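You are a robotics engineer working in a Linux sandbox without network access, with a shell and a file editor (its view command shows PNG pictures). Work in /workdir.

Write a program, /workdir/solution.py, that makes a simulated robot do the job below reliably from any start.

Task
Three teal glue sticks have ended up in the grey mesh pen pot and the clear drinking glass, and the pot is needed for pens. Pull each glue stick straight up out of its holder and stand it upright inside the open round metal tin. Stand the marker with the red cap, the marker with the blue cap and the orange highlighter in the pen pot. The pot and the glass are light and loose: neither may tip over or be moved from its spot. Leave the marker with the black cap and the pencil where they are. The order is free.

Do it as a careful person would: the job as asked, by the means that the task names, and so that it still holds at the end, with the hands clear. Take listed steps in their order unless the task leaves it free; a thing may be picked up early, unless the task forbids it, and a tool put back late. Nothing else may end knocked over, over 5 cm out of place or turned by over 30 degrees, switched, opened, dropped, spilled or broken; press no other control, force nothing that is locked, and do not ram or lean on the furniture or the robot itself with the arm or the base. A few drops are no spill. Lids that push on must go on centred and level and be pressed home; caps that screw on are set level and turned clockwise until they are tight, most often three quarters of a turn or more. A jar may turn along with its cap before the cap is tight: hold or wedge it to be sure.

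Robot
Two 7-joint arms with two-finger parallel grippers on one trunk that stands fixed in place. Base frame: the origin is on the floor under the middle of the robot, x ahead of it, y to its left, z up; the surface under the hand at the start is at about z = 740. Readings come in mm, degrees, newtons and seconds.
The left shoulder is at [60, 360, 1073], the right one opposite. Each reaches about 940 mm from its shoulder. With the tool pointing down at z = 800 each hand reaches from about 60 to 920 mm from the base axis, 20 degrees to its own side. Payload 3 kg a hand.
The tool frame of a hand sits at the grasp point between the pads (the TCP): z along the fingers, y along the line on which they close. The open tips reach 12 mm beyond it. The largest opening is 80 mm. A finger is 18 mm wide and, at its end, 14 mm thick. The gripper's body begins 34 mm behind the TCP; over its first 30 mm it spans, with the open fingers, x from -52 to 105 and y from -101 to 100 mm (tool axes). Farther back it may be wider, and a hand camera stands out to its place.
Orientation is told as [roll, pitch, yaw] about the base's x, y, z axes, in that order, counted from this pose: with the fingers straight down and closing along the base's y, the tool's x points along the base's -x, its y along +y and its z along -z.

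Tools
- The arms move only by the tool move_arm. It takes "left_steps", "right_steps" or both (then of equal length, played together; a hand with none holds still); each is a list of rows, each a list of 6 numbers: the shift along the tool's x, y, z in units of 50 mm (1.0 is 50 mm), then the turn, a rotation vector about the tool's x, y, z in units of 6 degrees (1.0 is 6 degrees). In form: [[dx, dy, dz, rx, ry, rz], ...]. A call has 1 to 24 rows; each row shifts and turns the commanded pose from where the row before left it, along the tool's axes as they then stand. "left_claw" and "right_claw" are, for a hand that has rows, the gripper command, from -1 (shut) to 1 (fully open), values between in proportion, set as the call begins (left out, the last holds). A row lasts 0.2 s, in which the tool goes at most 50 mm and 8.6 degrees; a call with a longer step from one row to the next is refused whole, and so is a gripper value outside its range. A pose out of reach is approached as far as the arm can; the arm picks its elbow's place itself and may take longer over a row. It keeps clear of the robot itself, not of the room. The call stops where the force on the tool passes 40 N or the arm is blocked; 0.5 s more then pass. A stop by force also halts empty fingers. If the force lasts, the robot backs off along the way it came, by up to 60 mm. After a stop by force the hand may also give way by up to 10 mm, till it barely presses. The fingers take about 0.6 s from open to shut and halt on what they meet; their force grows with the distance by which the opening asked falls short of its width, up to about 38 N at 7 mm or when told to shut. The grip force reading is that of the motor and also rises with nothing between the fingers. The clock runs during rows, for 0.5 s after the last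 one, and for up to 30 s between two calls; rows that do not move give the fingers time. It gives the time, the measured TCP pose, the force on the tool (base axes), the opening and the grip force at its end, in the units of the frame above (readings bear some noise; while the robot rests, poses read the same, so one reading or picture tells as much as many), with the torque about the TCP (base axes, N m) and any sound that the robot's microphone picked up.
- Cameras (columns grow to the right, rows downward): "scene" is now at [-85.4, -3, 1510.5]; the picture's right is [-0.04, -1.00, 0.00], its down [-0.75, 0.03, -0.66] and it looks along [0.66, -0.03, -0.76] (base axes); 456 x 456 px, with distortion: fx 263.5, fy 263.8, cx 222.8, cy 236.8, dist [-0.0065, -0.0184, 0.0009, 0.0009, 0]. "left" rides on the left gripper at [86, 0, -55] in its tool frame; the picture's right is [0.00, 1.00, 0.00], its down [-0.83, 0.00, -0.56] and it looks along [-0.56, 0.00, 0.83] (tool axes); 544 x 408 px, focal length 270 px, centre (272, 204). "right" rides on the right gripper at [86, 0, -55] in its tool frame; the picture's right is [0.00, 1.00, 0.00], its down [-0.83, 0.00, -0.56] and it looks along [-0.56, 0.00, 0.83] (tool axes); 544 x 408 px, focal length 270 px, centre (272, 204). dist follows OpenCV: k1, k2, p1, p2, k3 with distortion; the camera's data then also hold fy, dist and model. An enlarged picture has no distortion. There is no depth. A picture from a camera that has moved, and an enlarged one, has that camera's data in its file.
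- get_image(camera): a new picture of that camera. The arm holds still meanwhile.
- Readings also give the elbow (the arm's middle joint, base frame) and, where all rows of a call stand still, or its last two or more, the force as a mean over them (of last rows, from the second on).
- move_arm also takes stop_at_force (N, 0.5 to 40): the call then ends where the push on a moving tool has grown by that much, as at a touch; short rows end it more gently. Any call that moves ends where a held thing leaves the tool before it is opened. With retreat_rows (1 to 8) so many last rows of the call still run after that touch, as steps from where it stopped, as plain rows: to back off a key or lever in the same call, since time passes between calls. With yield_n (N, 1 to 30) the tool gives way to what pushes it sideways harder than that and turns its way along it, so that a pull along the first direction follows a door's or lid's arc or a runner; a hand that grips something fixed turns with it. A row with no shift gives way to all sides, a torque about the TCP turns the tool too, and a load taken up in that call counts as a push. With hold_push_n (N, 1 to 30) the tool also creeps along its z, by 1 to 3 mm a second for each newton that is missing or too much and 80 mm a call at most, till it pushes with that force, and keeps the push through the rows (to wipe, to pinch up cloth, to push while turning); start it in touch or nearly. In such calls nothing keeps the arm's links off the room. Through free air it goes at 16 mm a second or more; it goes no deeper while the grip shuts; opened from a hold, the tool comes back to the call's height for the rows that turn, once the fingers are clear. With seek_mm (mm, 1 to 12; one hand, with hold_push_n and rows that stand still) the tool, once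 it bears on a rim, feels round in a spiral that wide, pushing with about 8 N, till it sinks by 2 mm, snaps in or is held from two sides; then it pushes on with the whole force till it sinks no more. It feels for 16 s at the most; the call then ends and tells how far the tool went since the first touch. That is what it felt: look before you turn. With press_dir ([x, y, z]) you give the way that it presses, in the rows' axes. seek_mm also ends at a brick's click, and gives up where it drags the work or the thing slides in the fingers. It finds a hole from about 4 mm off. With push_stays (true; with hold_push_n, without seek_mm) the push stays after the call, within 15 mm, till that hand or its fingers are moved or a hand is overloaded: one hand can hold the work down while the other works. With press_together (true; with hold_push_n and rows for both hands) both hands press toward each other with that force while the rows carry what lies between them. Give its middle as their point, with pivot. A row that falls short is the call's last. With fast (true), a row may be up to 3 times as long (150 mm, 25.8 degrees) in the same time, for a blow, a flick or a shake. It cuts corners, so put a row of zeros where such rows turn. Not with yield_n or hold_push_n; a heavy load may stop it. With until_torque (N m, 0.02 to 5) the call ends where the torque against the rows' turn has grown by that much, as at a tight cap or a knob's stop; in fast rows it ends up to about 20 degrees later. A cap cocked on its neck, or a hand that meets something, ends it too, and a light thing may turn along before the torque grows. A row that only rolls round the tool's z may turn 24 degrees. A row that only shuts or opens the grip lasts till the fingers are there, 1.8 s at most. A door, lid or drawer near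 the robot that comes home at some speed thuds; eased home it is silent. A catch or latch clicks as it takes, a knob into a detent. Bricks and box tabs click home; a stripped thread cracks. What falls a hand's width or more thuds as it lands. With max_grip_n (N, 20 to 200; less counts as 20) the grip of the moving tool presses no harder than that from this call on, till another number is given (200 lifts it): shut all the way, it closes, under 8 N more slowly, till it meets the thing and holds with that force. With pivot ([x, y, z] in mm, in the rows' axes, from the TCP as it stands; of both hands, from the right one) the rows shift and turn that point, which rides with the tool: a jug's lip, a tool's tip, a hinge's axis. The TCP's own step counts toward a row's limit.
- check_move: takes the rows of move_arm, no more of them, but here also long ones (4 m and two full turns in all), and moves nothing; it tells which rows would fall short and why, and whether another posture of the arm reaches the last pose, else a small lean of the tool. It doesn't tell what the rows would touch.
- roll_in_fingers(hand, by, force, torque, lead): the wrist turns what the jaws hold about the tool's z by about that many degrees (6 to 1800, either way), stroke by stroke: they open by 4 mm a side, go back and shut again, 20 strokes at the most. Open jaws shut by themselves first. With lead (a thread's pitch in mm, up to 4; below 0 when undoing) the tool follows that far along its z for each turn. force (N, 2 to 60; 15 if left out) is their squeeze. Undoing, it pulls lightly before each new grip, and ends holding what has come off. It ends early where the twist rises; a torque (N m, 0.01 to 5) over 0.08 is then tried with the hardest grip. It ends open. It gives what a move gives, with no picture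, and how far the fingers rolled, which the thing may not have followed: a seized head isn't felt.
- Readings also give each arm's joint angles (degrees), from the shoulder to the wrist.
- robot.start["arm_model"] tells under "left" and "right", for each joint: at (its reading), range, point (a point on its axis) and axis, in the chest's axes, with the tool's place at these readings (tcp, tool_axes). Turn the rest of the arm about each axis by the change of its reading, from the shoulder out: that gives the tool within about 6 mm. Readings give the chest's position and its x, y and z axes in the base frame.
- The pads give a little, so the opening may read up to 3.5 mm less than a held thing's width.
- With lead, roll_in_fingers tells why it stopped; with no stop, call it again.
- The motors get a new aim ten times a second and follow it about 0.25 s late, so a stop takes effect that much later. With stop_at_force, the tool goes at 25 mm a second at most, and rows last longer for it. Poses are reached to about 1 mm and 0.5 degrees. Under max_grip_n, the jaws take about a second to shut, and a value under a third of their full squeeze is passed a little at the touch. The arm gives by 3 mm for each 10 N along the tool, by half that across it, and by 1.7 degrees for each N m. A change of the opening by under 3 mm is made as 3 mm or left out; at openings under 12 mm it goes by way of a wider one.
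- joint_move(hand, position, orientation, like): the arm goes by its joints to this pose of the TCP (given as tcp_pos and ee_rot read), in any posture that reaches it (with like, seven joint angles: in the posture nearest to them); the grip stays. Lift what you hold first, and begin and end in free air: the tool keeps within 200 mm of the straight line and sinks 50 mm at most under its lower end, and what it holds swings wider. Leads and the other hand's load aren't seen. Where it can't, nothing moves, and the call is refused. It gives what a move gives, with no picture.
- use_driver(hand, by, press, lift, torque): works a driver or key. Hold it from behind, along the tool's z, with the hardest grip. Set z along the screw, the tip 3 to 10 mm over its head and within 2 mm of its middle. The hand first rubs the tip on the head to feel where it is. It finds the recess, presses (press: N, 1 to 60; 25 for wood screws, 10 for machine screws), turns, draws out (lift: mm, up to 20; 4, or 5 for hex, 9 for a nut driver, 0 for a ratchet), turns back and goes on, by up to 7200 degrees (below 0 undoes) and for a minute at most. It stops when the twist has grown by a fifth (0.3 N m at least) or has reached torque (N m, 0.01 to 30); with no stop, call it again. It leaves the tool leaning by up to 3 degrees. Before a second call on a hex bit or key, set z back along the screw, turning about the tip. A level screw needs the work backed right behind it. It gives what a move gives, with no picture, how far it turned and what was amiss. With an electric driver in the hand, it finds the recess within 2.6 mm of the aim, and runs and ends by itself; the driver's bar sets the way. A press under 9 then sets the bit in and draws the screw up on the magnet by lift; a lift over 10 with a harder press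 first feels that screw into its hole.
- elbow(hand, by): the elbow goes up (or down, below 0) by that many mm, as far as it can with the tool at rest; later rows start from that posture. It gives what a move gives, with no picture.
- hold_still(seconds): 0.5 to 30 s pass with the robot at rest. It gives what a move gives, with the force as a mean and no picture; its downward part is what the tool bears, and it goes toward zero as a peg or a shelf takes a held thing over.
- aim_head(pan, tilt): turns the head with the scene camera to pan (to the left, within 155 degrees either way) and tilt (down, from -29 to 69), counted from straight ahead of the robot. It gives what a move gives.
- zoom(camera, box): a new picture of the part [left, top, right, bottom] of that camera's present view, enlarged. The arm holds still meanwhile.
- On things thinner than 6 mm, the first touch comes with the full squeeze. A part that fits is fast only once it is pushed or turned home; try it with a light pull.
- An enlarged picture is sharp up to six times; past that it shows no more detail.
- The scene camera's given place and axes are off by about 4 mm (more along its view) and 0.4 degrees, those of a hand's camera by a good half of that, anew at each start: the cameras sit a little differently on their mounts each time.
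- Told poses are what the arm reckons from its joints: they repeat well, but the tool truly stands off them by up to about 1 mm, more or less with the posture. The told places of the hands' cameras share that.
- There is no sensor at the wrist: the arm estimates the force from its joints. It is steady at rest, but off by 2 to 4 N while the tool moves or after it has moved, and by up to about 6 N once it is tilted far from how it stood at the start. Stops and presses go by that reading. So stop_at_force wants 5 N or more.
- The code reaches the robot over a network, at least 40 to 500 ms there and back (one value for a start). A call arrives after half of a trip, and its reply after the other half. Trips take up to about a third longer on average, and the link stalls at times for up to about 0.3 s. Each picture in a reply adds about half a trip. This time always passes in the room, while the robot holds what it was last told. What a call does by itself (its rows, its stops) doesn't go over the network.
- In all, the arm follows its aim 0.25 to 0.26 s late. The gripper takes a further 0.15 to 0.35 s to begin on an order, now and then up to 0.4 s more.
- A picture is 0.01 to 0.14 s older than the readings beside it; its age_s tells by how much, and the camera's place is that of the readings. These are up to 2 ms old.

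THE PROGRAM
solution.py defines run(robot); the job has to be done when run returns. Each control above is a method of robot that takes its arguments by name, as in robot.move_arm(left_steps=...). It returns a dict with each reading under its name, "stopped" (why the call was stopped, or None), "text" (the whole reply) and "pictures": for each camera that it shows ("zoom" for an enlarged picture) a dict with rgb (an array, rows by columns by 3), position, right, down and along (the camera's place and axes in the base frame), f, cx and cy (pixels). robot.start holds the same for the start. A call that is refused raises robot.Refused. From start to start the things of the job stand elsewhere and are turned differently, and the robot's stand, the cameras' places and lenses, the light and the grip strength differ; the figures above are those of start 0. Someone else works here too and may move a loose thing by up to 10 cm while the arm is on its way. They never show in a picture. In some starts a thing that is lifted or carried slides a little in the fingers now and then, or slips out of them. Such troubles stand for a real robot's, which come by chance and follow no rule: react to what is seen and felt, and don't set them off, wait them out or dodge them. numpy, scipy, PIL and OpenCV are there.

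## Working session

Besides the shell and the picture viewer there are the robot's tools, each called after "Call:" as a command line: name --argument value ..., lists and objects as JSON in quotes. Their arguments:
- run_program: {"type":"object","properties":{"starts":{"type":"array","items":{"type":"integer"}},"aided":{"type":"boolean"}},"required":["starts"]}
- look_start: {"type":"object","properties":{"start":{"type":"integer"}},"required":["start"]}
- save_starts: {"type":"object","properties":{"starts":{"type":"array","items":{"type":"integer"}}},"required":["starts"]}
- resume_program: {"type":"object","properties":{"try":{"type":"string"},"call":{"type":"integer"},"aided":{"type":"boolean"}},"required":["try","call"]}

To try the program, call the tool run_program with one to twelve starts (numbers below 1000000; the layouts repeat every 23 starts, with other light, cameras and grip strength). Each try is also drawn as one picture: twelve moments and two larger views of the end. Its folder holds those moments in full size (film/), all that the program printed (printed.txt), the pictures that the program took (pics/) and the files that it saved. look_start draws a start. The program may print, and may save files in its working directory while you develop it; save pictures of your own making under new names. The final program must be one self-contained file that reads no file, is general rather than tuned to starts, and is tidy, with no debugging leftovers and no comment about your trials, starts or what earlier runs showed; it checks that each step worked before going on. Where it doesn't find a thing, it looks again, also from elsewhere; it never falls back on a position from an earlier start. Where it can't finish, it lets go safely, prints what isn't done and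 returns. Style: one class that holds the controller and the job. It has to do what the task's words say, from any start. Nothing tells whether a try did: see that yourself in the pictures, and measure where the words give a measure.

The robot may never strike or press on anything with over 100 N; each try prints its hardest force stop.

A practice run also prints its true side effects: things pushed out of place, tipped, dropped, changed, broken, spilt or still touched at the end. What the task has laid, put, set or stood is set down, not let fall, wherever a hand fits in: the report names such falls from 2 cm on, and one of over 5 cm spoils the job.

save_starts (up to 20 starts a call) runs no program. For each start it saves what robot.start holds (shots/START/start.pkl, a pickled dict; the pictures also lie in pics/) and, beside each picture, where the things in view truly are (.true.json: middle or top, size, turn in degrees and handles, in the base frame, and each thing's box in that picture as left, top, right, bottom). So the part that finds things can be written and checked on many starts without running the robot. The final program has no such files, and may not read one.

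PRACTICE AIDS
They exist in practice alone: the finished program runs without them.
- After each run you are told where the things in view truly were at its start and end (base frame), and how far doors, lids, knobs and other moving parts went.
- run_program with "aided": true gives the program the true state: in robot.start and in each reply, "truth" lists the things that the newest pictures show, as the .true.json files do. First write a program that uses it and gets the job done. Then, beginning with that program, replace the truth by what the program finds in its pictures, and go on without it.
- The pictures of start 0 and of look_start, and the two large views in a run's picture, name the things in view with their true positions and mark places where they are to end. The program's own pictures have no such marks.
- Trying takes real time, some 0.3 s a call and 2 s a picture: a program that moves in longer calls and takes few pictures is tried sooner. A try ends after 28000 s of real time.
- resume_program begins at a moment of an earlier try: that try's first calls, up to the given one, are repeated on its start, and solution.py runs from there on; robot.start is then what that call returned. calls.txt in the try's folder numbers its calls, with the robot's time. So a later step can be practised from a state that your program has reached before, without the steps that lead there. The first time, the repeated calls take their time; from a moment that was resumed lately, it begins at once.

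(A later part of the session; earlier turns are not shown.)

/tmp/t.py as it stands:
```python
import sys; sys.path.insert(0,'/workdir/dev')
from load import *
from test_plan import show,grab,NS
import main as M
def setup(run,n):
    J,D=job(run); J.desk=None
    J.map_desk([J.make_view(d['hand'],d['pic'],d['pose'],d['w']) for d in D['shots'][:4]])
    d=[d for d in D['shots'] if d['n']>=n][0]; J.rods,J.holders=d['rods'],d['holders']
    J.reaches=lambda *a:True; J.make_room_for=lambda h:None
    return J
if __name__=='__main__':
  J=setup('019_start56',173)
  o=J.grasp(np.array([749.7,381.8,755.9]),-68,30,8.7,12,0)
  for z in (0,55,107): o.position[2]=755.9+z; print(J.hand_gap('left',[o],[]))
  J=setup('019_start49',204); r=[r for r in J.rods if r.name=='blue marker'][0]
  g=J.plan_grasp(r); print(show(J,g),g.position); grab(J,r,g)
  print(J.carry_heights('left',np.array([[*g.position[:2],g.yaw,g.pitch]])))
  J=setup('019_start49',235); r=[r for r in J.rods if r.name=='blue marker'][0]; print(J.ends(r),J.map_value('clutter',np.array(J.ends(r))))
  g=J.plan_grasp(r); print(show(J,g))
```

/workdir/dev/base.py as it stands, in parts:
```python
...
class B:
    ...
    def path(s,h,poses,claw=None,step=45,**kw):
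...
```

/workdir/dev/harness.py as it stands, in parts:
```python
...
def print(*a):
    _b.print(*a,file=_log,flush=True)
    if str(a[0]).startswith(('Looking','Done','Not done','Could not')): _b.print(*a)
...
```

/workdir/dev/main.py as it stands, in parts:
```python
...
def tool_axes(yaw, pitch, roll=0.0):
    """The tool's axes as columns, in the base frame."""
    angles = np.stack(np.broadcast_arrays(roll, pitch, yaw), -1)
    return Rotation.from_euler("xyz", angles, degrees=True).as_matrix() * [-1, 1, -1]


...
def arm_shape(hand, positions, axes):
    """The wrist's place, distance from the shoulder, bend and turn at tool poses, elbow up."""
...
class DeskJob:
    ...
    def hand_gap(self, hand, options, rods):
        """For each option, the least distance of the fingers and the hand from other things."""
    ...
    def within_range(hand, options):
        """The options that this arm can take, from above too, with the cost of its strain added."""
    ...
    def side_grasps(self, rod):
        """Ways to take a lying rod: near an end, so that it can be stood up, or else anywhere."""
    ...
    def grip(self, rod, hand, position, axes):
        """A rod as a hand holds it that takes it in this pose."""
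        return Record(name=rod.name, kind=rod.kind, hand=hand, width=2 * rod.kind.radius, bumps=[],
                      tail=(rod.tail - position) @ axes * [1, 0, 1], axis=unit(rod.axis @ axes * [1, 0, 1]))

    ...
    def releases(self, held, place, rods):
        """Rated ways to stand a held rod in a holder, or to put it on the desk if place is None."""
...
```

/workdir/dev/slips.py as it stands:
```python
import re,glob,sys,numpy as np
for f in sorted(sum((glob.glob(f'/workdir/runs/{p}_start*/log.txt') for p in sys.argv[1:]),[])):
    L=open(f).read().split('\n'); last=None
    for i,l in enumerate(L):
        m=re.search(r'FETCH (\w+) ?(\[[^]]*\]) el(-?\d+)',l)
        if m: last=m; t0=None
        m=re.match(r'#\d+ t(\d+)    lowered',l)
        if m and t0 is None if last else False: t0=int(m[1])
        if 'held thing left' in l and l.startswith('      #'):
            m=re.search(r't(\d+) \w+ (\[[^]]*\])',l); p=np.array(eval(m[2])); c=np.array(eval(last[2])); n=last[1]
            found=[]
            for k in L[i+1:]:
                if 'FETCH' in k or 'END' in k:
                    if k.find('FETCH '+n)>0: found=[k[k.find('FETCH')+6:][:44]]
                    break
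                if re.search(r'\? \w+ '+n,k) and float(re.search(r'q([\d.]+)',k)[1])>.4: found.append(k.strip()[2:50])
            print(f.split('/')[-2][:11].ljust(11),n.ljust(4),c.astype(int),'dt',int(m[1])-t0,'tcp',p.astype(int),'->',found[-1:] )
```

Call:
run_program --starts '[112,113,114,115,116,117,118,119,120,121,122,123]'

```text
start 112: the program ran to its end; ended at 674 s after 324 calls; force stops 0; side effects: none; picture: runs/025_start112/film.png
truly, at the start (base frame, mm): glue stick middle [675.0, 50.0, 792.0], turned -90.0 degrees; tin top [587.0, -129.0, 744.0], turned -147.0 degrees; glue stick middle [705.0, 50.0, 792.0], turned -90.0 degrees; glue stick middle [680.0, -300.0, 800.0], turned -90.0 degrees; marker pen middle [558.0, 218.0, 749.0], turned 101.0 degrees; pen pot middle [690.0, 50.0, 789.0], turned -90.0 degrees; highlighter middle [698.0, 327.0, 748.0], turned -67.0 degrees; marker pen middle [582.0, 335.0, 749.0], turned -179.0 degrees; tumbler middle [680.0, -300.0, 786.0], turned -90.0 degrees; cable tin middle [587.0, -129.0, 775.0], turned -147.0 degrees
truly, at the end (base frame, mm): glue stick middle [622.0, -128.0, 792.0], turned -130.0 degrees; tin top [587.0, -129.0, 744.0], turned -147.0 degrees; glue stick middle [572.0, -100.0, 792.0], turned -130.0 degrees; glue stick middle [571.0, -159.0, 792.0], turned -165.0 degrees; marker pen middle [680.0, 31.0, 811.0], turned -38.0 degrees; pen pot middle [690.0, 50.0, 789.0], turned -90.0 degrees; highlighter middle [678.0, 67.0, 805.0], turned -65.0 degrees; marker pen middle [711.0, 53.0, 811.0], turned -46.0 degrees; tumbler middle [680.0, -300.0, 786.0], turned -90.0 degrees; cable tin middle [587.0, -129.0, 775.0], turned -147.0 degrees
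truly, parts that move: top pedestal drawer slides from 0 (shut) to 455 (open) mm: 0 at the start, 0 to 0 on the way, 0 at the end; printer power button slides from 0 (shut) to 2 (open) mm: -0 at the start, -0 to -0 on the way, -0 at the end; printer copy button slides from 0 (shut) to 2 (open) mm: -0 at the start, -0 to -0 on the way, -0 at the end; printer scan button slides from 0 (shut) to 2 (open) mm: -0 at the start, -0 to -0 on the way, -0 at the end; printer test button slides from 0 (shut) to 2 (open) mm: -0 at the start, -0 to -0 on the way, -0 at the end; printer stop button slides from 0 (shut) to 2 (open) mm: -0 at the start, -0 to -0 on the way, -0 at the end
Looking again: the red marker left the fingers.
Looking again: the blue marker left the fingers.
Done.

start 113: the program ran to its end; ended at 447 s after 243 calls; force stops 0; side effects: none; picture: runs/025_start113/film.png
truly, at the start (base frame, mm): glue stick middle [725.0, -50.0, 792.0], turned -90.0 degrees; tin top [732.0, -199.0, 744.0], turned 176.0 degrees; glue stick middle [755.0, -50.0, 792.0], turned -90.0 degrees; glue stick middle [730.0, -400.0, 800.0], turned -90.0 degrees; marker pen middle [582.0, -158.0, 749.0], turned 86.0 degrees; pen pot middle [740.0, -50.0, 789.0], turned -90.0 degrees; highlighter middle [721.0, 338.0, 748.0], turned 124.0 degrees; marker pen middle [787.0, 121.0, 749.0], turned -93.0 degrees; tumbler middle [730.0, -400.0, 786.0], turned -90.0 degrees; printer copy button middle [944.0, 414.0, 913.0], slid to -0.0 (shut 0.0, open 2.0); printer scan button middle [961.0, 392.0, 913.0], slid to -0.0 (shut 0.0, open 2.0); printer test button middle [978.0, 370.0, 913.0], slid to -0.0 (shut 0.0, open 2.0); backing of the hello sticker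 middle [872.0, 240.0, 740.0], turned -77.0 degrees; clear hello sticker middle [874.0, 231.0, 740.0], turned -77.0 degrees; printer stop button middle [996.0, 348.0, 913.0], slid to -0.0 (shut 0.0, open 2.0); cable tin middle [732.0, -199.0, 775.0], turned 176.0 degrees
truly, at the end (base frame, mm): glue stick middle [765.0, -199.0, 792.0], turned -80.0 degrees; tin top [732.0, -199.0, 744.0], turned 176.0 degrees; glue stick middle [716.0, -171.0, 792.0], turned -70.0 degrees; glue stick middle [715.0, -229.0, 792.0], turned -80.0 degrees; marker pen middle [728.0, -70.0, 811.0], turned -77.0 degrees; pen pot middle [740.0, -50.0, 789.0], turned -90.0 degrees; highlighter middle [727.0, -30.0, 805.0], turned -76.0 degrees; marker pen middle [763.0, -48.0, 811.0], turned -86.0 degrees; tumbler middle [730.0, -400.0, 786.0], turned -90.0 degrees
truly, parts that move: printer copy button slides from 0 (shut) to 2 (open) mm: -0 at the start, -0 to -0 on the way, -0 at the end; printer scan button slides from 0 (shut) to 2 (open) mm: -0 at the start, -0 to -0 on the way, -0 at the end; printer test button slides from 0 (shut) to 2 (open) mm: -0 at the start, -0 to -0 on the way, -0 at the end; printer stop button slides from 0 (shut) to 2 (open) mm: -0 at the start, -0 to -0 on the way, -0 at the end; printer power button slides from 0 (shut) to 2 (open) mm: -0 at the start, -0 to -0 on the way, -0 at the end
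Done.

start 114: the program ran to its end; ended at 584 s after 279 calls; force stops 0; side effects: none; picture: runs/025_start114/film.png
truly, at the start (base frame, mm): glue stick middle [725.0, -50.0, 792.0], turned -90.0 degrees; tin top [667.0, -215.0, 744.0], turned -3.0 degrees; glue stick middle [755.0, -50.0, 792.0], turned -90.0 degrees; glue stick middle [730.0, -400.0, 800.0], turned -90.0 degrees; marker pen middle [618.0, 76.0, 749.0], turned -176.0 degrees; pen pot middle [740.0, -50.0, 789.0], turned -90.0 degrees; highlighter middle [640.0, 278.0, 748.0], turned -22.0 degrees; marker pen middle [689.0, 169.0, 749.0], turned -39.0 degrees; tumbler middle [730.0, -400.0, 786.0], turned -90.0 degrees; cable tin middle [667.0, -215.0, 775.0], turned -3.0 degrees
truly, at the end (base frame, mm): glue stick middle [701.0, -214.0, 792.0], turned -80.0 degrees; tin top [667.0, -215.0, 744.0], turned -3.0 degrees; glue stick middle [649.0, -187.0, 792.0], turned -70.0 degrees; glue stick middle [650.0, -243.0, 792.0], turned -50.0 degrees; marker pen middle [729.0, -32.0, 811.0], turned -82.0 degrees; pen pot middle [740.0, -50.0, 789.0], turned -90.0 degrees; highlighter middle [763.0, -48.0, 805.0], turned -85.0 degrees; marker pen middle [730.0, -71.0, 811.0], turned -77.0 degrees; tumbler middle [730.0, -400.0, 786.0], turned -90.0 degrees; cable tin middle [667.0, -215.0, 775.0], turned -3.0 degrees
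truly, parts that move: printer copy button slides from 0 (shut) to 2 (open) mm: -0 at the start, -0 to -0 on the way, -0 at the end; printer scan button slides from 0 (shut) to 2 (open) mm: -0 at the start, -0 to -0 on the way, -0 at the end; printer test button slides from 0 (shut) to 2 (open) mm: -0 at the start, -0 to -0 on the way, -0 at the end; printer stop button slides from 0 (shut) to 2 (open) mm: -0 at the start, -0 to -0 on the way, -0 at the end; printer paper flap turns from 0 (shut) to 90 (open) degrees: 90 at the start, 90 to 90 on the way, 90 at the end; printer power button slides from 0 (shut) to 2 (open) mm: -0 at the start, -0 to -0 on the way, -0 at the end; printer tray extension slides from 0 (shut) to 82 (open) mm: 0 at the start, 0 to 0 on the way, 0 at the end
Looking again: the red marker was put on the desk for a better grip.
Done.

start 115: the program ran to its end; ended at 492 s after 247 calls; force stops 0; side effects: none; picture: runs/025_start115/film.png
truly, at the start (base frame, mm): glue stick middle [725.0, -50.0, 792.0], turned -90.0 degrees; tin top [670.0, -223.0, 744.0], turned -158.0 degrees; glue stick middle [755.0, -50.0, 792.0], turned -90.0 degrees; glue stick middle [730.0, -400.0, 800.0], turned -90.0 degrees; marker pen middle [652.0, 79.0, 749.0], turned -124.0 degrees; pen pot middle [740.0, -50.0, 789.0], turned -90.0 degrees; highlighter middle [599.0, 368.0, 748.0], turned 81.0 degrees; marker pen middle [710.0, 292.0, 749.0], turned 7.0 degrees; tumbler middle [730.0, -400.0, 786.0], turned -90.0 degrees; cable tin middle [670.0, -223.0, 775.0], turned -158.0 degrees
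truly, at the end (base frame, mm): glue stick middle [703.0, -224.0, 792.0], turned -80.0 degrees; tin top [670.0, -223.0, 744.0], turned -158.0 degrees; glue stick middle [652.0, -196.0, 792.0], turned -70.0 degrees; glue stick middle [653.0, -253.0, 792.0], turned -50.0 degrees; marker pen middle [730.0, -69.0, 811.0], turned -85.0 degrees; pen pot middle [740.0, -50.0, 789.0], turned -90.0 degrees; highlighter middle [759.0, -47.0, 805.0], turned -75.0 degrees; marker pen middle [726.0, -34.0, 811.0], turned -67.0 degrees; tumbler middle [730.0, -400.0, 786.0], turned -90.0 degrees; cable tin middle [670.0, -223.0, 775.0], turned -158.0 degrees
truly, parts that move: printer scan button slides from 0 (shut) to 2 (open) mm: -0 at the start, -0 to -0 on the way, -0 at the end; printer test button slides from 0 (shut) to 2 (open) mm: -0 at the start, -0 to -0 on the way, -0 at the end; printer stop button slides from 0 (shut) to 2 (open) mm: -0 at the start, -0 to -0 on the way, -0 at the end; printer paper flap turns from 0 (shut) to 90 (open) degrees: 90 at the start, 90 to 90 on the way, 90 at the end; printer power button slides from 0 (shut) to 2 (open) mm: -0 at the start, -0 to -0 on the way, -0 at the end; printer copy button slides from 0 (shut) to 2 (open) mm: -0 at the start, -0 to -0 on the way, -0 at the end
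Done.

start 116: the program ran to its end; ended at 458 s after 241 calls; force stops 0; side effects: none; picture: runs/025_start116/film.png
truly, at the start (base frame, mm): glue stick middle [675.0, 50.0, 792.0], turned -90.0 degrees; tin top [662.0, -120.0, 744.0], turned 8.0 degrees; glue stick middle [705.0, 50.0, 792.0], turned -90.0 degrees; glue stick middle [680.0, -300.0, 800.0], turned -90.0 degrees; marker pen middle [559.0, 76.0, 749.0], turned -131.0 degrees; pen pot middle [690.0, 50.0, 789.0], turned -90.0 degrees; highlighter middle [649.0, 388.0, 748.0], turned 39.0 degrees; marker pen middle [608.0, 226.0, 749.0], turned 88.0 degrees; tumbler middle [680.0, -300.0, 786.0], turned -90.0 degrees; cable tin middle [662.0, -120.0, 775.0], turned 8.0 degrees
truly, at the end (base frame, mm): glue stick middle [693.0, -121.0, 792.0], turned -70.0 degrees; tin top [662.0, -120.0, 744.0], turned 8.0 degrees; glue stick middle [645.0, -92.0, 792.0], turned -130.0 degrees; glue stick middle [644.0, -148.0, 792.0], turned -50.0 degrees; marker pen middle [680.0, 29.0, 811.0], turned -76.0 degrees; pen pot middle [690.0, 50.0, 789.0], turned -90.0 degrees; highlighter middle [679.0, 68.0, 805.0], turned -65.0 degrees; marker pen middle [711.0, 51.0, 811.0], turned -86.0 degrees; tumbler middle [680.0, -300.0, 786.0], turned -90.0 degrees
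truly, parts that move: printer power button slides from 0 (shut) to 2 (open) mm: -0 at the start, -0 to -0 on the way, -0 at the end; printer paper flap turns from 0 (shut) to 90 (open) degrees: 90 at the start, 90 to 90 on the way, 90 at the end; printer copy button slides from 0 (shut) to 2 (open) mm: -0 at the start, -0 to -0 on the way, -0 at the end; printer scan button slides from 0 (shut) to 2 (open) mm: -0 at the start, -0 to -0 on the way, -0 at the end; printer test button slides from 0 (shut) to 2 (open) mm: -0 at the start, -0 to -0 on the way, -0 at the end; printer stop button slides from 0 (shut) to 2 (open) mm: -0 at the start, -0 to -0 on the way, -0 at the end
Done.

start 117: the program ran to its end; ended at 499 s after 274 calls; force stops 0; side effects: none; picture: runs/025_start117/film.png
truly, at the start (base frame, mm): glue stick middle [725.0, -50.0, 792.0], turned -90.0 degrees; tin top [666.0, -239.0, 744.0], turned 26.0 degrees; glue stick middle [755.0, -50.0, 792.0], turned -90.0 degrees; glue stick middle [730.0, -400.0, 800.0], turned -90.0 degrees; marker pen middle [779.0, 71.0, 749.0], turned -72.0 degrees; pen pot middle [740.0, -50.0, 789.0], turned -90.0 degrees; highlighter middle [682.0, 66.0, 748.0], turned 82.0 degrees; marker pen middle [672.0, 314.0, 749.0], turned -47.0 degrees; tumbler middle [730.0, -400.0, 786.0], turned -90.0 degrees; cable tin middle [666.0, -239.0, 775.0], turned 26.0 degrees
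truly, at the end (base frame, mm): glue stick middle [698.0, -239.0, 792.0], turned -75.0 degrees; tin top [666.0, -239.0, 744.0], turned 26.0 degrees; glue stick middle [651.0, -211.0, 792.0], turned -80.0 degrees; glue stick middle [648.0, -268.0, 792.0], turned -50.0 degrees; marker pen middle [760.0, -49.0, 811.0], turned -94.0 degrees; pen pot middle [740.0, -50.0, 789.0], turned -90.0 degrees; highlighter middle [730.0, -70.0, 805.0], turned -76.0 degrees; marker pen middle [726.0, -36.0, 811.0], turned -81.0 degrees; tumbler middle [730.0, -400.0, 786.0], turned -90.0 degrees; cable tin middle [666.0, -239.0, 775.0], turned 26.0 degrees
truly, parts that move: printer scan button slides from 0 (shut) to 2 (open) mm: -0 at the start, -0 to -0 on the way, -0 at the end; printer test button slides from 0 (shut) to 2 (open) mm: -0 at the start, -0 to -0 on the way, -0 at the end; printer power button slides from 0 (shut) to 2 (open) mm: -0 at the start, -0 to -0 on the way, -0 at the end; printer copy button slides from 0 (shut) to 2 (open) mm: -0 at the start, -0 to -0 on the way, -0 at the end; printer stop button slides from 0 (shut) to 2 (open) mm: -0 at the start, -0 to -0 on the way, -0 at the end
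Looking again: the glue stick left the fingers.
Done.

start 118: the program ran to its end; ended at 474 s after 237 calls; force stops 0; side effects: none; picture: runs/025_start118/film.png
truly, at the start (base frame, mm): glue stick middle [625.0, 0.0, 792.0], turned -90.0 degrees; tin top [600.0, -194.0, 744.0], turned -73.0 degrees; glue stick middle [655.0, 0.0, 792.0], turned -90.0 degrees; glue stick middle [630.0, -350.0, 800.0], turned -90.0 degrees; marker pen middle [516.0, -18.0, 749.0], turned 122.0 degrees; pen pot middle [640.0, 0.0, 789.0], turned -90.0 degrees; highlighter middle [619.0, 134.0, 748.0], turned -159.0 degrees; marker pen middle [662.0, 370.0, 749.0], turned -37.0 degrees; tumbler middle [630.0, -350.0, 786.0], turned -90.0 degrees; cable tin middle [600.0, -194.0, 775.0], turned -73.0 degrees; backing of the explore sticker middle [762.0, 128.0, 740.0], turned -97.0 degrees; clear explore sticker middle [761.0, 119.0, 740.0], turned -97.0 degrees; clear hello sticker middle [774.0, 281.0, 740.0], turned -77.0 degrees; backing of the hello sticker middle [772.0, 290.0, 740.0], turned -77.0 degrees; printer scan button middle [861.0, 442.0, 913.0], slid to -0.0 (shut 0.0, open 2.0); printer copy button middle [844.0, 464.0, 913.0], slid to -0.0 (shut 0.0, open 2.0)
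truly, at the end (base frame, mm): glue stick middle [632.0, -195.0, 792.0], turned -70.0 degrees; tin top [600.0, -194.0, 744.0], turned -73.0 degrees; glue stick middle [584.0, -166.0, 792.0], turned -140.0 degrees; glue stick middle [583.0, -223.0, 792.0], turned -50.0 degrees; marker pen middle [629.0, -20.0, 811.0], turned 124.0 degrees; pen pot middle [640.0, 0.0, 789.0], turned -90.0 degrees; highlighter middle [662.0, 3.0, 805.0], turned -83.0 degrees; marker pen middle [629.0, 22.0, 811.0], turned -87.0 degrees; tumbler middle [630.0, -350.0, 786.0], turned -90.0 degrees; printer power button middle [826.0, 486.0, 913.0], slid to -0.0 (shut 0.0, open 2.0); cable tin middle [600.0, -194.0, 775.0], turned -73.0 degrees; printer copy button middle [844.0, 464.0, 913.0], slid to -0.0 (shut 0.0, open 2.0); printer scan button middle [861.0, 442.0, 913.0], slid to -0.0 (shut 0.0, open 2.0)
truly, parts that move: printer scan button slides from 0 (shut) to 2 (open) mm: -0 at the start, -0 to -0 on the way, -0 at the end; printer copy button slides from 0 (shut) to 2 (open) mm: -0 at the start, -0 to -0 on the way, -0 at the end; printer power button slides from 0 (shut) to 2 (open) mm: -0 at the start, -0 to -0 on the way, -0 at the end; printer test button slides from 0 (shut) to 2 (open) mm: -0 at the start, -0 to -0 on the way, -0 at the end; printer stop button slides from 0 (shut) to 2 (open) mm: -0 at the start, -0 to -0 on the way, -0 at the end; printer paper flap turns from 0 (shut) to 90 (open) degrees: 90 at the start, 90 to 90 on the way, 90 at the end
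Done.

start 119: the program ran to its end; ended at 558 s after 293 calls; force stops 0; side effects: none; picture: runs/025_start119/film.png
truly, at the start (base frame, mm): glue stick middle [675.0, 0.0, 792.0], turned -90.0 degrees; tin top [626.0, -144.0, 744.0], turned -90.0 degrees; glue stick middle [705.0, 0.0, 792.0], turned -90.0 degrees; glue stick middle [680.0, -350.0, 800.0], turned -90.0 degrees; marker pen middle [575.0, -5.0, 749.0], turned 145.0 degrees; pen pot middle [690.0, 0.0, 789.0], turned -90.0 degrees; highlighter middle [537.0, 286.0, 748.0], turned 120.0 degrees; marker pen middle [658.0, 230.0, 749.0], turned 119.0 degrees; tumbler middle [680.0, -350.0, 786.0], turned -90.0 degrees; cable tin middle [626.0, -144.0, 775.0], turned -90.0 degrees
truly, at the end (base frame, mm): glue stick middle [658.0, -144.0, 792.0], turned -70.0 degrees; tin top [626.0, -144.0, 744.0], turned -90.0 degrees; glue stick middle [609.0, -117.0, 792.0], turned -114.0 degrees; glue stick middle [609.0, -174.0, 792.0], turned -50.0 degrees; marker pen middle [680.0, -15.0, 811.0], turned 123.0 degrees; pen pot middle [691.0, -2.0, 789.0], turned -90.0 degrees; highlighter middle [713.0, 1.0, 805.0], turned -104.0 degrees; marker pen middle [679.0, 20.0, 811.0], turned -80.0 degrees; tumbler middle [680.0, -350.0, 786.0], turned -90.0 degrees; cable tin middle [626.0, -144.0, 775.0], turned -90.0 degrees
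truly, parts that move: printer power button slides from 0 (shut) to 2 (open) mm: -0 at the start, -0 to -0 on the way, -0 at the end; printer copy button slides from 0 (shut) to 2 (open) mm: -0 at the start, -0 to -0 on the way, -0 at the end; printer stop button slides from 0 (shut) to 2 (open) mm: -0 at the start, -0 to -0 on the way, -0 at the end; printer scan button slides from 0 (shut) to 2 (open) mm: -0 at the start, -0 to -0 on the way, -0 at the end; printer test button slides from 0 (shut) to 2 (open) mm: -0 at the start, -0 to -0 on the way, -0 at the end
Looking again: the glue stick left the fingers.
Done.

start 120: the program ran to its end; ended at 692 s after 309 calls; force stops 0; side effects: none; picture: runs/025_start120/film.png
truly, at the start (base frame, mm): glue stick middle [725.0, -50.0, 792.0], turned -90.0 degrees; tin top [664.0, -194.0, 744.0], turned 82.0 degrees; glue stick middle [755.0, -50.0, 792.0], turned -90.0 degrees; glue stick middle [730.0, -400.0, 800.0], turned -90.0 degrees; marker pen middle [598.0, -21.0, 749.0], turned -123.0 degrees; pen pot middle [740.0, -50.0, 789.0], turned -90.0 degrees; highlighter middle [612.0, 170.0, 748.0], turned -99.0 degrees; marker pen middle [663.0, 367.0, 749.0], turned -90.0 degrees; tumbler middle [730.0, -400.0, 786.0], turned -90.0 degrees; cable tin middle [664.0, -194.0, 775.0], turned 82.0 degrees
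truly, at the end (base frame, mm): glue stick middle [699.0, -194.0, 792.0], turned -80.0 degrees; tin top [664.0, -194.0, 744.0], turned 82.0 degrees; glue stick middle [649.0, -167.0, 792.0], turned -70.0 degrees; glue stick middle [649.0, -223.0, 792.0], turned -50.0 degrees; marker pen middle [732.0, -70.0, 811.0], turned -84.0 degrees; pen pot middle [740.0, -50.0, 789.0], turned -90.0 degrees; highlighter middle [762.0, -49.0, 805.0], turned -85.0 degrees; marker pen middle [730.0, -33.0, 811.0], turned -83.0 degrees; tumbler middle [730.0, -400.0, 786.0], turned -90.0 degrees; cable tin middle [664.0, -194.0, 775.0], turned 82.0 degrees
truly, parts that move: printer scan button slides from 0 (shut) to 2 (open) mm: -0 at the start, -0 to -0 on the way, -0 at the end; printer test button slides from 0 (shut) to 2 (open) mm: -0 at the start, -0 to -0 on the way, -0 at the end; printer power button slides from 0 (shut) to 2 (open) mm: -0 at the start, -0 to -0 on the way, -0 at the end; printer copy button slides from 0 (shut) to 2 (open) mm: -0 at the start, -0 to -0 on the way, -0 at the end; printer paper flap turns from 0 (shut) to 90 (open) degrees: 90 at the start, 90 to 90 on the way, 90 at the end; printer tray extension slides from 0 (shut) to 82 (open) mm: 0 at the start, 0 to 0 on the way, 0 at the end
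Looking again: the red marker was put on the desk for a better grip.
Looking again: the highlighter is not where it was.
Done.

start 121: the program ran to its end; ended at 705 s after 313 calls; force stops 0; side effects: none; picture: runs/025_start121/film.png
truly, at the start (base frame, mm): glue stick middle [675.0, 0.0, 792.0], turned -90.0 degrees; tin top [614.0, -205.0, 744.0], turned 92.0 degrees; glue stick middle [705.0, 0.0, 792.0], turned -90.0 degrees; glue stick middle [680.0, -350.0, 800.0], turned -90.0 degrees; marker pen middle [557.0, 13.0, 749.0], turned 68.0 degrees; pen pot middle [690.0, 0.0, 789.0], turned -90.0 degrees; highlighter middle [674.0, 394.0, 748.0], turned 35.0 degrees; marker pen middle [728.0, 275.0, 749.0], turned 118.0 degrees; tumbler middle [680.0, -350.0, 786.0], turned -90.0 degrees; cable tin middle [614.0, -205.0, 775.0], turned 92.0 degrees; clear hello sticker middle [824.0, 281.0, 740.0], turned -77.0 degrees; backing of the hello sticker middle [822.0, 290.0, 740.0], turned -77.0 degrees; backing of the explore sticker middle [812.0, 128.0, 740.0], turned -97.0 degrees; clear explore sticker middle [811.0, 119.0, 740.0], turned -97.0 degrees
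truly, at the end (base frame, mm): glue stick middle [647.0, -206.0, 792.0], turned -80.0 degrees; tin top [614.0, -205.0, 744.0], turned 92.0 degrees; glue stick middle [597.0, -178.0, 792.0], turned -140.0 degrees; glue stick middle [596.0, -235.0, 792.0], turned -50.0 degrees; marker pen middle [682.0, -18.0, 811.0], turned -76.0 degrees; pen pot middle [690.0, 0.0, 789.0], turned -90.0 degrees; highlighter middle [676.0, 18.0, 805.0], turned -155.0 degrees; marker pen middle [711.0, 0.0, 811.0], turned -104.0 degrees; tumbler middle [680.0, -350.0, 786.0], turned -90.0 degrees; cable tin middle [614.0, -205.0, 775.0], turned 92.0 degrees
truly, parts that move: printer power button slides from 0 (shut) to 2 (open) mm: -0 at the start, -0 to -0 on the way, -0 at the end; printer copy button slides from 0 (shut) to 2 (open) mm: -0 at the start, -0 to -0 on the way, -0 at the end; printer paper flap turns from 0 (shut) to 90 (open) degrees: 90 at the start, 90 to 90 on the way, 90 at the end; printer tray extension slides from 0 (shut) to 82 (open) mm: 0 at the start, 0 to 0 on the way, 0 at the end; printer scan button slides from 0 (shut) to 2 (open) mm: -0 at the start, -0 to -0 on the way, -0 at the end; printer test button slides from 0 (shut) to 2 (open) mm: -0 at the start, -0 to -0 on the way, -0 at the end; printer stop button slides from 0 (shut) to 2 (open) mm: -0 at the start, -0 to -0 on the way, -0 at the end
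Looking again: the highlighter was put on the desk for a better grip.
Looking again: the fingers did not close on the highlighter.
Done.

start 122: the program ran to its end; ended at 689 s after 353 calls; force stops 0; side effects: none; picture: runs/025_start122/film.png
truly, at the start (base frame, mm): glue stick middle [725.0, 0.0, 792.0], turned -90.0 degrees; tin top [650.0, -193.0, 744.0], turned 107.0 degrees; glue stick middle [755.0, 0.0, 792.0], turned -90.0 degrees; glue stick middle [730.0, -350.0, 800.0], turned -90.0 degrees; marker pen middle [652.0, 53.0, 749.0], turned 72.0 degrees; pen pot middle [740.0, 0.0, 789.0], turned -90.0 degrees; highlighter middle [627.0, 265.0, 748.0], turned -120.0 degrees; marker pen middle [733.0, 233.0, 749.0], turned -69.0 degrees; tumbler middle [730.0, -350.0, 786.0], turned -90.0 degrees; cable tin middle [650.0, -193.0, 775.0], turned 107.0 degrees; backing of the explore sticker middle [862.0, 128.0, 740.0], turned -97.0 degrees; clear explore sticker middle [861.0, 119.0, 740.0], turned -97.0 degrees; clear hello sticker middle [874.0, 281.0, 740.0], turned -77.0 degrees; backing of the hello sticker middle [872.0, 290.0, 740.0], turned -77.0 degrees
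truly, at the end (base frame, mm): glue stick middle [683.0, -193.0, 792.0], turned -70.0 degrees; tin top [650.0, -193.0, 744.0], turned 107.0 degrees; glue stick middle [633.0, -164.0, 792.0], turned -170.0 degrees; glue stick middle [633.0, -222.0, 792.0], turned -5.0 degrees; marker pen middle [730.0, -20.0, 811.0], turned -77.0 degrees; pen pot middle [740.0, 0.0, 789.0], turned -90.0 degrees; highlighter middle [763.0, 2.0, 805.0], turned -84.0 degrees; marker pen middle [730.0, 16.0, 811.0], turned -76.0 degrees; tumbler middle [730.0, -350.0, 786.0], turned -90.0 degrees; cable tin middle [650.0, -193.0, 775.0], turned 107.0 degrees
truly, parts that move: printer power button slides from 0 (shut) to 2 (open) mm: -0 at the start, -0 to -0 on the way, -0 at the end; printer copy button slides from 0 (shut) to 2 (open) mm: -0 at the start, -0 to -0 on the way, -0 at the end; printer scan button slides from 0 (shut) to 2 (open) mm: -0 at the start, -0 to -0 on the way, -0 at the end; printer test button slides from 0 (shut) to 2 (open) mm: -0 at the start, -0 to -0 on the way, -0 at the end; printer stop button slides from 0 (shut) to 2 (open) mm: -0 at the start, -0 to -0 on the way, -0 at the end
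Looking again: the red marker is not where it was.
Looking again: the red marker was put on the desk for a better grip.
Looking again: the red marker left the fingers.
Done.

start 123: the program ran to its end; ended at 586 s after 237 calls; force stops 0; side effects: none; picture: runs/025_start123/film.png
truly, at the start (base frame, mm): glue stick middle [625.0, 50.0, 792.0], turned -90.0 degrees; tin top [569.0, -108.0, 744.0], turned 83.0 degrees; glue stick middle [655.0, 50.0, 792.0], turned -90.0 degrees; glue stick middle [630.0, -300.0, 800.0], turned -90.0 degrees; marker pen middle [510.0, 33.0, 749.0], turned -10.0 degrees; pen pot middle [640.0, 50.0, 789.0], turned -90.0 degrees; highlighter middle [506.0, 184.0, 748.0], turned 170.0 degrees; marker pen middle [583.0, 441.0, 749.0], turned -53.0 degrees; tumbler middle [630.0, -300.0, 786.0], turned -90.0 degrees; cable tin middle [569.0, -108.0, 775.0], turned 83.0 degrees; printer scan button middle [861.0, 492.0, 913.0], slid to -0.0 (shut 0.0, open 2.0); printer test button middle [878.0, 470.0, 913.0], slid to -0.0 (shut 0.0, open 2.0); printer stop button middle [896.0, 448.0, 913.0], slid to -0.0 (shut 0.0, open 2.0); backing of the hello sticker middle [772.0, 340.0, 740.0], turned -77.0 degrees; clear hello sticker middle [774.0, 331.0, 740.0], turned -77.0 degrees; backing of the explore sticker middle [762.0, 178.0, 740.0], turned -97.0 degrees
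truly, at the end (base frame, mm): glue stick middle [602.0, -110.0, 792.0], turned -130.0 degrees; tin top [569.0, -108.0, 744.0], turned 83.0 degrees; glue stick middle [552.0, -81.0, 792.0], turned -130.0 degrees; glue stick middle [553.0, -138.0, 792.0], turned -120.0 degrees; marker pen middle [630.0, 29.0, 811.0], turned 114.0 degrees; pen pot middle [640.0, 50.0, 789.0], turned -90.0 degrees; highlighter middle [663.0, 56.0, 805.0], turned -94.0 degrees; marker pen middle [626.0, 68.0, 811.0], turned -66.0 degrees; tumbler middle [630.0, -300.0, 786.0], turned -90.0 degrees; printer copy button middle [844.0, 514.0, 913.0], slid to -0.0 (shut 0.0, open 2.0); printer scan button middle [861.0, 492.0, 913.0], slid to -0.0 (shut 0.0, open 2.0); printer test button middle [878.0, 470.0, 913.0], slid to -0.0 (shut 0.0, open 2.0)
truly, parts that move: printer scan button slides from 0 (shut) to 2 (open) mm: -0 at the start, -0 to -0 on the way, -0 at the end; printer test button slides from 0 (shut) to 2 (open) mm: -0 at the start, -0 to -0 on the way, -0 at the end; printer stop button slides from 0 (shut) to 2 (open) mm: -0 at the start, -0 to -0 on the way, -0 at the end; printer copy button slides from 0 (shut) to 2 (open) mm: -0 at the start, -0 to -0 on the way, -0 at the end; printer power button slides from 0 (shut) to 2 (open) mm: -0 at the start, -0 to -0 on the way, -0 at the end
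Done.
```

```bash
cd /workdir/runs; cd ../dev; python3 slips.py 025; cd ../runs; grep -E "^     pot|FETCH glue|left the|plan.*top|refit glue" 025_start119/log.txt | head -24 | cut -c1-150; for s in 114 120 121 122; do echo == $s; grep -B14 "better grip" 025_start$s/log.txt | grep -E "FETCH|plan|held|refit" | cut -c1-170; done; grep -B7 -A12 "did not close" 025_start121/log.txt | grep -E "FETCH|refit|lowered|high|close"| cut -c1-170
```

```text
025_start11 red  [557 217 749] dt 6 tcp [627 167 839] -> ['red [593.0, 193.0, 749.0] el0 az98 q0.73']
025_start11 blue [582 334 749] dt 10 tcp [700  97 917] -> ['blue[717.0, 136.0, 749.0] el0 az103 q0.76']
025_start11 glue [726 -50 792] dt 3 tcp [730 -50 923] -> ['glue[727.0, -52.0, 792.0] el90 az0 q0.67']
025_start11 glue [704   0 792] dt 3 tcp [701   0 902] -> ['glue[704.0, -5.0, 792.0] el90 az0 q0.85']
025_start12 red  [645 119 751] dt 5 tcp [690 116 849] -> ['red [666.0, 109.0, 751.0] el2 az-149 q0.74']
     pot [691.0, -0.0] q0.67 d1.8 e 
     plan ('right', [680.3, -0.2, 834.0], 'yaw -0 pitch 0 open 29.0 gap 1.9 cost 10.9', ('top', 0), None, '') 0.0s
#23 t44 FETCH glue[676.0, -0.0, 792.0] el90 az0 q0.74
     pot [689.8, -0.4] q0.84 d1.2 e 
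     refit glue[676.0, -1.0, 792.0] el90 az0 q0.64
     plan ('right', [680.4, -0.6, 834.0], 'yaw -0 pitch 0 open 29.0 gap 2.2 cost 10.6', ('top', 0), None, '') 0.0s
     plan ('left', [699.9, -0.5, 834.0], 'yaw 0 pitch 0 open 29.0 gap 2.2 cost 10.3', ('top', 0), None, '') 0.0s
#55 t109 FETCH glue[704.0, -0.0, 792.0] el90 az0 q0.72
     pot [690.0, -0.3] q0.74 d0.2 e 
     refit glue[705.0, 0.0, 792.0] el90 az0 q0.92
     plan ('left', [700.7, 0.1, 834.0], 'yaw 0 pitch 0 open 29.0 gap 1.7 cost 10.9', ('top', 0), None, '') 0.0s
      #68 t130 left [701.0, 0.1, 902.4] F [0.0, 1.6, -0.3] stopped in row 5 (left hand): the held thing left the tool;  
Looking again: the glue stick left the fingers.
     pot [690.9, -0.1] q0.67 d1.0 e 
     plan ('left', [699.8, -3.7, 834.0], 'yaw -15 pitch 0 open 29.0 gap 1.7 cost 10.8', ('top', 0), None, '') 0.0s
#94 t189 FETCH glue[704.0, -5.0, 792.0] el90 az0 q0.85
     pot [690.3, -0.1] q0.69 d0.6 e 
     refit glue[704.0, -5.0, 792.0] el90 az0 q0.93
     plan ('left', [699.6, -3.5, 834.0], 'yaw -15 pitch 0 open 29.0 gap 1.7 cost 10.8', ('top', 0), None, '') 0.0s
     plan ('right', [680.4, -350.3, 835.0], 'yaw 0 pitch 0 open 34.6 gap 2.9 cost 10.0', ('top', 0), None, '') 0.0s
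#130 t249 FETCH glue[680.0, -350.0, 800.0] el90 az0 q0.69
     refit glue[680.0, -350.0, 800.0] el90 az0 q0.73
     plan ('right', [680.3, -350.2, 835.0], 'yaw 0 pitch 0 open 29.0 gap 2.2 cost 10.7', ('top', 0), None, '') 0.0s
     pot [691.2, 0.1] q0.63 d0.9 e 
== 114
     plan ('left', [633.6, 77.7, 755.5], 'yaw 4 pitch 22 open 41.4 gap 12.0 cost 15.5', None, None, '') 0.0s
#117 t233 FETCH red [621.0, 77.0, 749.0] el0 az-176 q0.68
     refit red [619.0, 75.0, 753.0] el3 az-176 q0.84
     plan ('left', [631.0, 76.1, 755.5], 'yaw 4 pitch 22 open 41.4 gap 12.0 cost 15.9', None, None, '') 0.0s
     plan None 0.0s
     plan ('left', [657.4, 400.0, 752.1], 'yaw -0 pitch 19 open 24.4 gap 34.6 cost 14.1', '', '', None) 0.0s
     held red [645.0, 400.0, 792.0] el1 az180 fit [-3.2, -0.6, -0.0, -0.0, 0.8] q1.78 moved 4.4 -> red [646.0, 400.0, 792.0] el-3 az-180
     plan None 0.0s
     plan ('left', [656.9, 400.0, 752.1], 'yaw -0 pitch 22 open 24.4 gap 31.5 cost 14.1', '', '', None) 0.0s
== 120
     plan ('left', [593.4, -32.6, 753.0], 'yaw -124 pitch 0 open 29.4 gap 5.7 cost 23.1', None, None, '') 0.0s
#115 t241 FETCH red [600.0, -22.0, 751.0] el2 az-124 q0.73
     refit red [599.0, -21.0, 749.0] el0 az-123 q0.82
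     plan ('left', [591.8, -31.8, 753.0], 'yaw -123 pitch 0 open 41.4 gap 7.4 cost 21.6', None, None, '') 0.0s
     plan None 0.0s
     plan ('left', [670.0, 67.6, 752.4], 'yaw -90 pitch 0 open 24.4 gap 34.4 cost 7.4', '', '', None) 0.0s
     held red [671.0, 80.0, 793.0] el-0 az-90 fit [-0.7, -0.5, 0.1, -0.4, 0.9] q1.84 moved 1.1 -> red [671.0, 80.0, 793.0] el1 az-90
     plan None 0.0s
     plan ('left', [670.0, 67.0, 752.3], 'yaw -90 pitch 1 open 24.4 gap 35.2 cost 7.3', '', '', None) 0.0s
== 121
     plan ('left', [675.4, 397.2, 755.5], 'yaw 36 pitch 22 open 40.6 gap 12.0 cost 15.5', None, None, '') 0.0s
#178 t380 FETCH high[671.0, 394.0, 748.0] el0 az36 q0.76
     refit high[673.0, 394.0, 748.0] el0 az36 q0.85
     plan ('left', [678.3, 397.0, 755.5], 'yaw 36 pitch 22 open 40.6 gap 12.0 cost 15.8', None, None, '') 0.0s
     plan None 0.0s
     plan ('left', [601.0, 160.0, 755.7], 'yaw -0 pitch 22 open 23.6 gap 25.5 cost 5.5', '', '', None) 0.0s
     held high[595.0, 160.0, 794.0] el0 az-0 fit [-0.1, 0.8, -1.1, -0.5, -1.8] q1.82 moved 1.5 -> high[596.0, 160.0, 793.0] el0 az-0
     plan None 0.0s
     plan ('left', [600.1, 160.0, 756.8], 'yaw -0 pitch 22 open 23.6 gap 25.9 cost 5.4', '', '', None) 0.0s
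== 122
     plan ('left', [643.8, -50.2, 753.0], 'yaw -109 pitch 0 open 41.4 gap 6.4 cost 21.5', (-1, 0), None, '') 0.0s
#145 t282 FETCH red [660.0, -4.0, 749.0] el0 az71 q0.72
     refit red [659.0, -5.0, 749.0] el0 az71 q0.63
     plan ('left', [643.2, -50.5, 753.0], 'yaw -109 pitch 0 open 41.4 gap 6.0 cost 22.0', (-1, 0), None, '') 0.0s
     plan None 0.0s
     plan ('left', [596.2, 80.0, 753.4], 'yaw -180 pitch 0 open 24.4 gap 30.2 cost 5.3', '', '', None) 0.0s
     held red [645.0, 80.0, 794.0] el-0 az0 fit [-3.0, -0.8, -0.0, -0.9, -0.0] q1.86 moved 6.1 -> red [644.0, 80.0, 791.0] el-3 az0
     plan None 0.0s
     plan ('left', [679.1, 154.1, 753.4], 'yaw 45 pitch 3 open 24.4 gap 26.6 cost 5.2', '', '', None) 0.1s
     STOCK [('high', None, [-96.0, 160.0], 0, 0)] missing []
#225 t493 FETCH high[593.0, 159.0, 748.0] el0 az0 q0.79
     refit high[594.0, 160.0, 748.0] el0 az0 q0.87
#233 t508    lowered off [-0.1, 0.3, -0.2] q [12, 56, 6, 79, 3, 75, 15]
Looking again: the fingers did not close on the highlighter.
       ? None high[627.0, 213.0, 748.0] el0 az3 q0.68
```

```bash
cd /workdir/runs; grep -E "^     pot|FETCH|lowered|stopped in" 025_start119/log.txt | sed -n '26,60p' | cut -c1-130; cd ../dev; cat > /tmp/u.py <<'E'
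import sys; sys.path.insert(0,'/tmp')
from t import *
for run,n,name in (('025_start114',117,'red marker'),('025_start121',178,'highlighter')):
    J=setup(run,n); r=[r for r in J.rods if r.name==name][0]; others=[o for o in J.rods if o is not r]
    opts=list(J.side_grasps(r))
    for hand in M.SIDE:
      for o in opts:
        if o.style and o.gap==12 and o.cost<3.1 and o.pitch>0:
            w=J.within_range(hand,[o]); a=M.arm_shape(hand,o.position,M.tool_axes(o.yaw,o.pitch))
            held=J.grip(r,hand,o.position,M.tool_axes(o.yaw,o.pitch))
            if hand=='left': print(run,hand,o.style,o.position.round(),'L%.0f b%.0f t%.0f'%(a.length,a.bend,a.turn),'range',[round(x.cost,1) for x in w],'gap',J.hand_gap(hand,[o],others).round(1),'rel',min([99]+[round(s.cost,1) for s in J.releases(held,'pot',others)]))
E
python3 /tmp/u.py
```

```text
     pot [691.2, 0.1] q0.63 d0.9 e 
#204 t381 FETCH high[538.0, 286.0, 748.0] el0 az120 q0.88
#213 t394    lowered off [-0.3, 0.1, -0.3] q [10, 38, 8, 113, -30, 56, -19]
      #228 t422 left [713.9, 10.5, 855.9] F [1.1, 0.4, 1.9] stopped in row 7 (left hand): the force on the tool changed  
#228 t422    lowered off [-0.1, 0.6, 0.8] q [-22, 70, 56, 85, 13, 43, -103]
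     pot [690.5, -0.2] q0.55 d0.7 e 
#236 t439 FETCH blue[658.0, 228.0, 749.0] el0 az118 q0.78
#244 t453    lowered off [-0.1, 0.1, 0.4] q [13, 57, 11, 77, -30, 74, -25]
      #261 t483 left [677.5, 25.5, 869.6] F [-0.3, 1.4, 1.5] stopped in row 9 (left hand): the force on the tool changed  
#261 t483    lowered off [0.8, 0.1, 0.1] q [-18, 50, 48, 106, -9, 22, -59]
     pot [691.1, -2.6] q0.52 d2.4 e 
     pot [691.6, -1.9] q0.51 d2.3 e 
025_start114 left (-1, 30) [670.  80. 756.] L692 b83 t21 range [np.float64(1.7)] gap [-11.9] rel 0.9
025_start114 left (-1, 22) [670.  80. 755.] L664 b69 t21 range [np.float64(1.8)] gap [-9.] rel 0.9
025_start114 left (-1, 30) [681.  81. 756.] L702 b86 t21 range [np.float64(4.7)] gap [-12.6] rel 0.8
025_start114 left (1, 30) [573.  73. 756.] L479 b16 t-37 range [] gap [27.1] rel 0.9
025_start114 left (1, 22) [573.  73. 755.] L473 b12 t-55 range [] gap [35.] rel 0.9
025_start114 left (1, 30) [562.  72. 756.] L473 b17 t-36 range [] gap [27.1] rel 0.8
025_start121 left (-1, 30) [629. 364. 756.] L468 b17 t-36 range [] gap [27.1] rel 1.7
025_start121 left (-1, 22) [629. 364. 755.] L459 b12 t-49 range [] gap [35.] rel 1.0
025_start121 left (-1, 30) [628. 363. 756.] L467 b17 t-35 range [] gap [27.1] rel 0.8
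025_start121 left (-1, 22) [628. 363. 755.] L458 b12 t-49 range [] gap [35.] rel 0.7
025_start121 left (1, 30) [712. 423. 756.] L676 b79 t21 range [np.float64(1.3)] gap [-33.4] rel 1.7
025_start121 left (1, 22) [712. 423. 755.] L648 b66 t21 range [np.float64(1.6)] gap [-13.7] rel 1.0
025_start121 left (1, 30) [714. 425. 756.] L677 b79 t21 range [np.float64(1.8)] gap [-35.] rel 0.8
025_start121 left (1, 22) [714. 425. 755.] L650 b67 t21 range [np.float64(2.1)] gap [-15.3] rel 0.7
```

```bash
cd /workdir/dev && cat build.sh && ./build.sh final && cd .. && wc -l solution.py && cmp solution.py dev/main.py && python -m py_compile solution.py && grep -n "open(\|pickle\|imwrite\|truth\|np.save\|np.load" solution.py
```

```text
#!/bin/sh
cd /workdir
if [ "$1" = final ]; then cp dev/main.py solution.py; else cat dev/main.py dev/harness.py > solution.py; fi
python3 -m pyflakes solution.py 2>/dev/null; python3 -c "import ast;ast.parse(open('solution.py').read())"; wc -l solution.py
1448 solution.py
1448 solution.py
```

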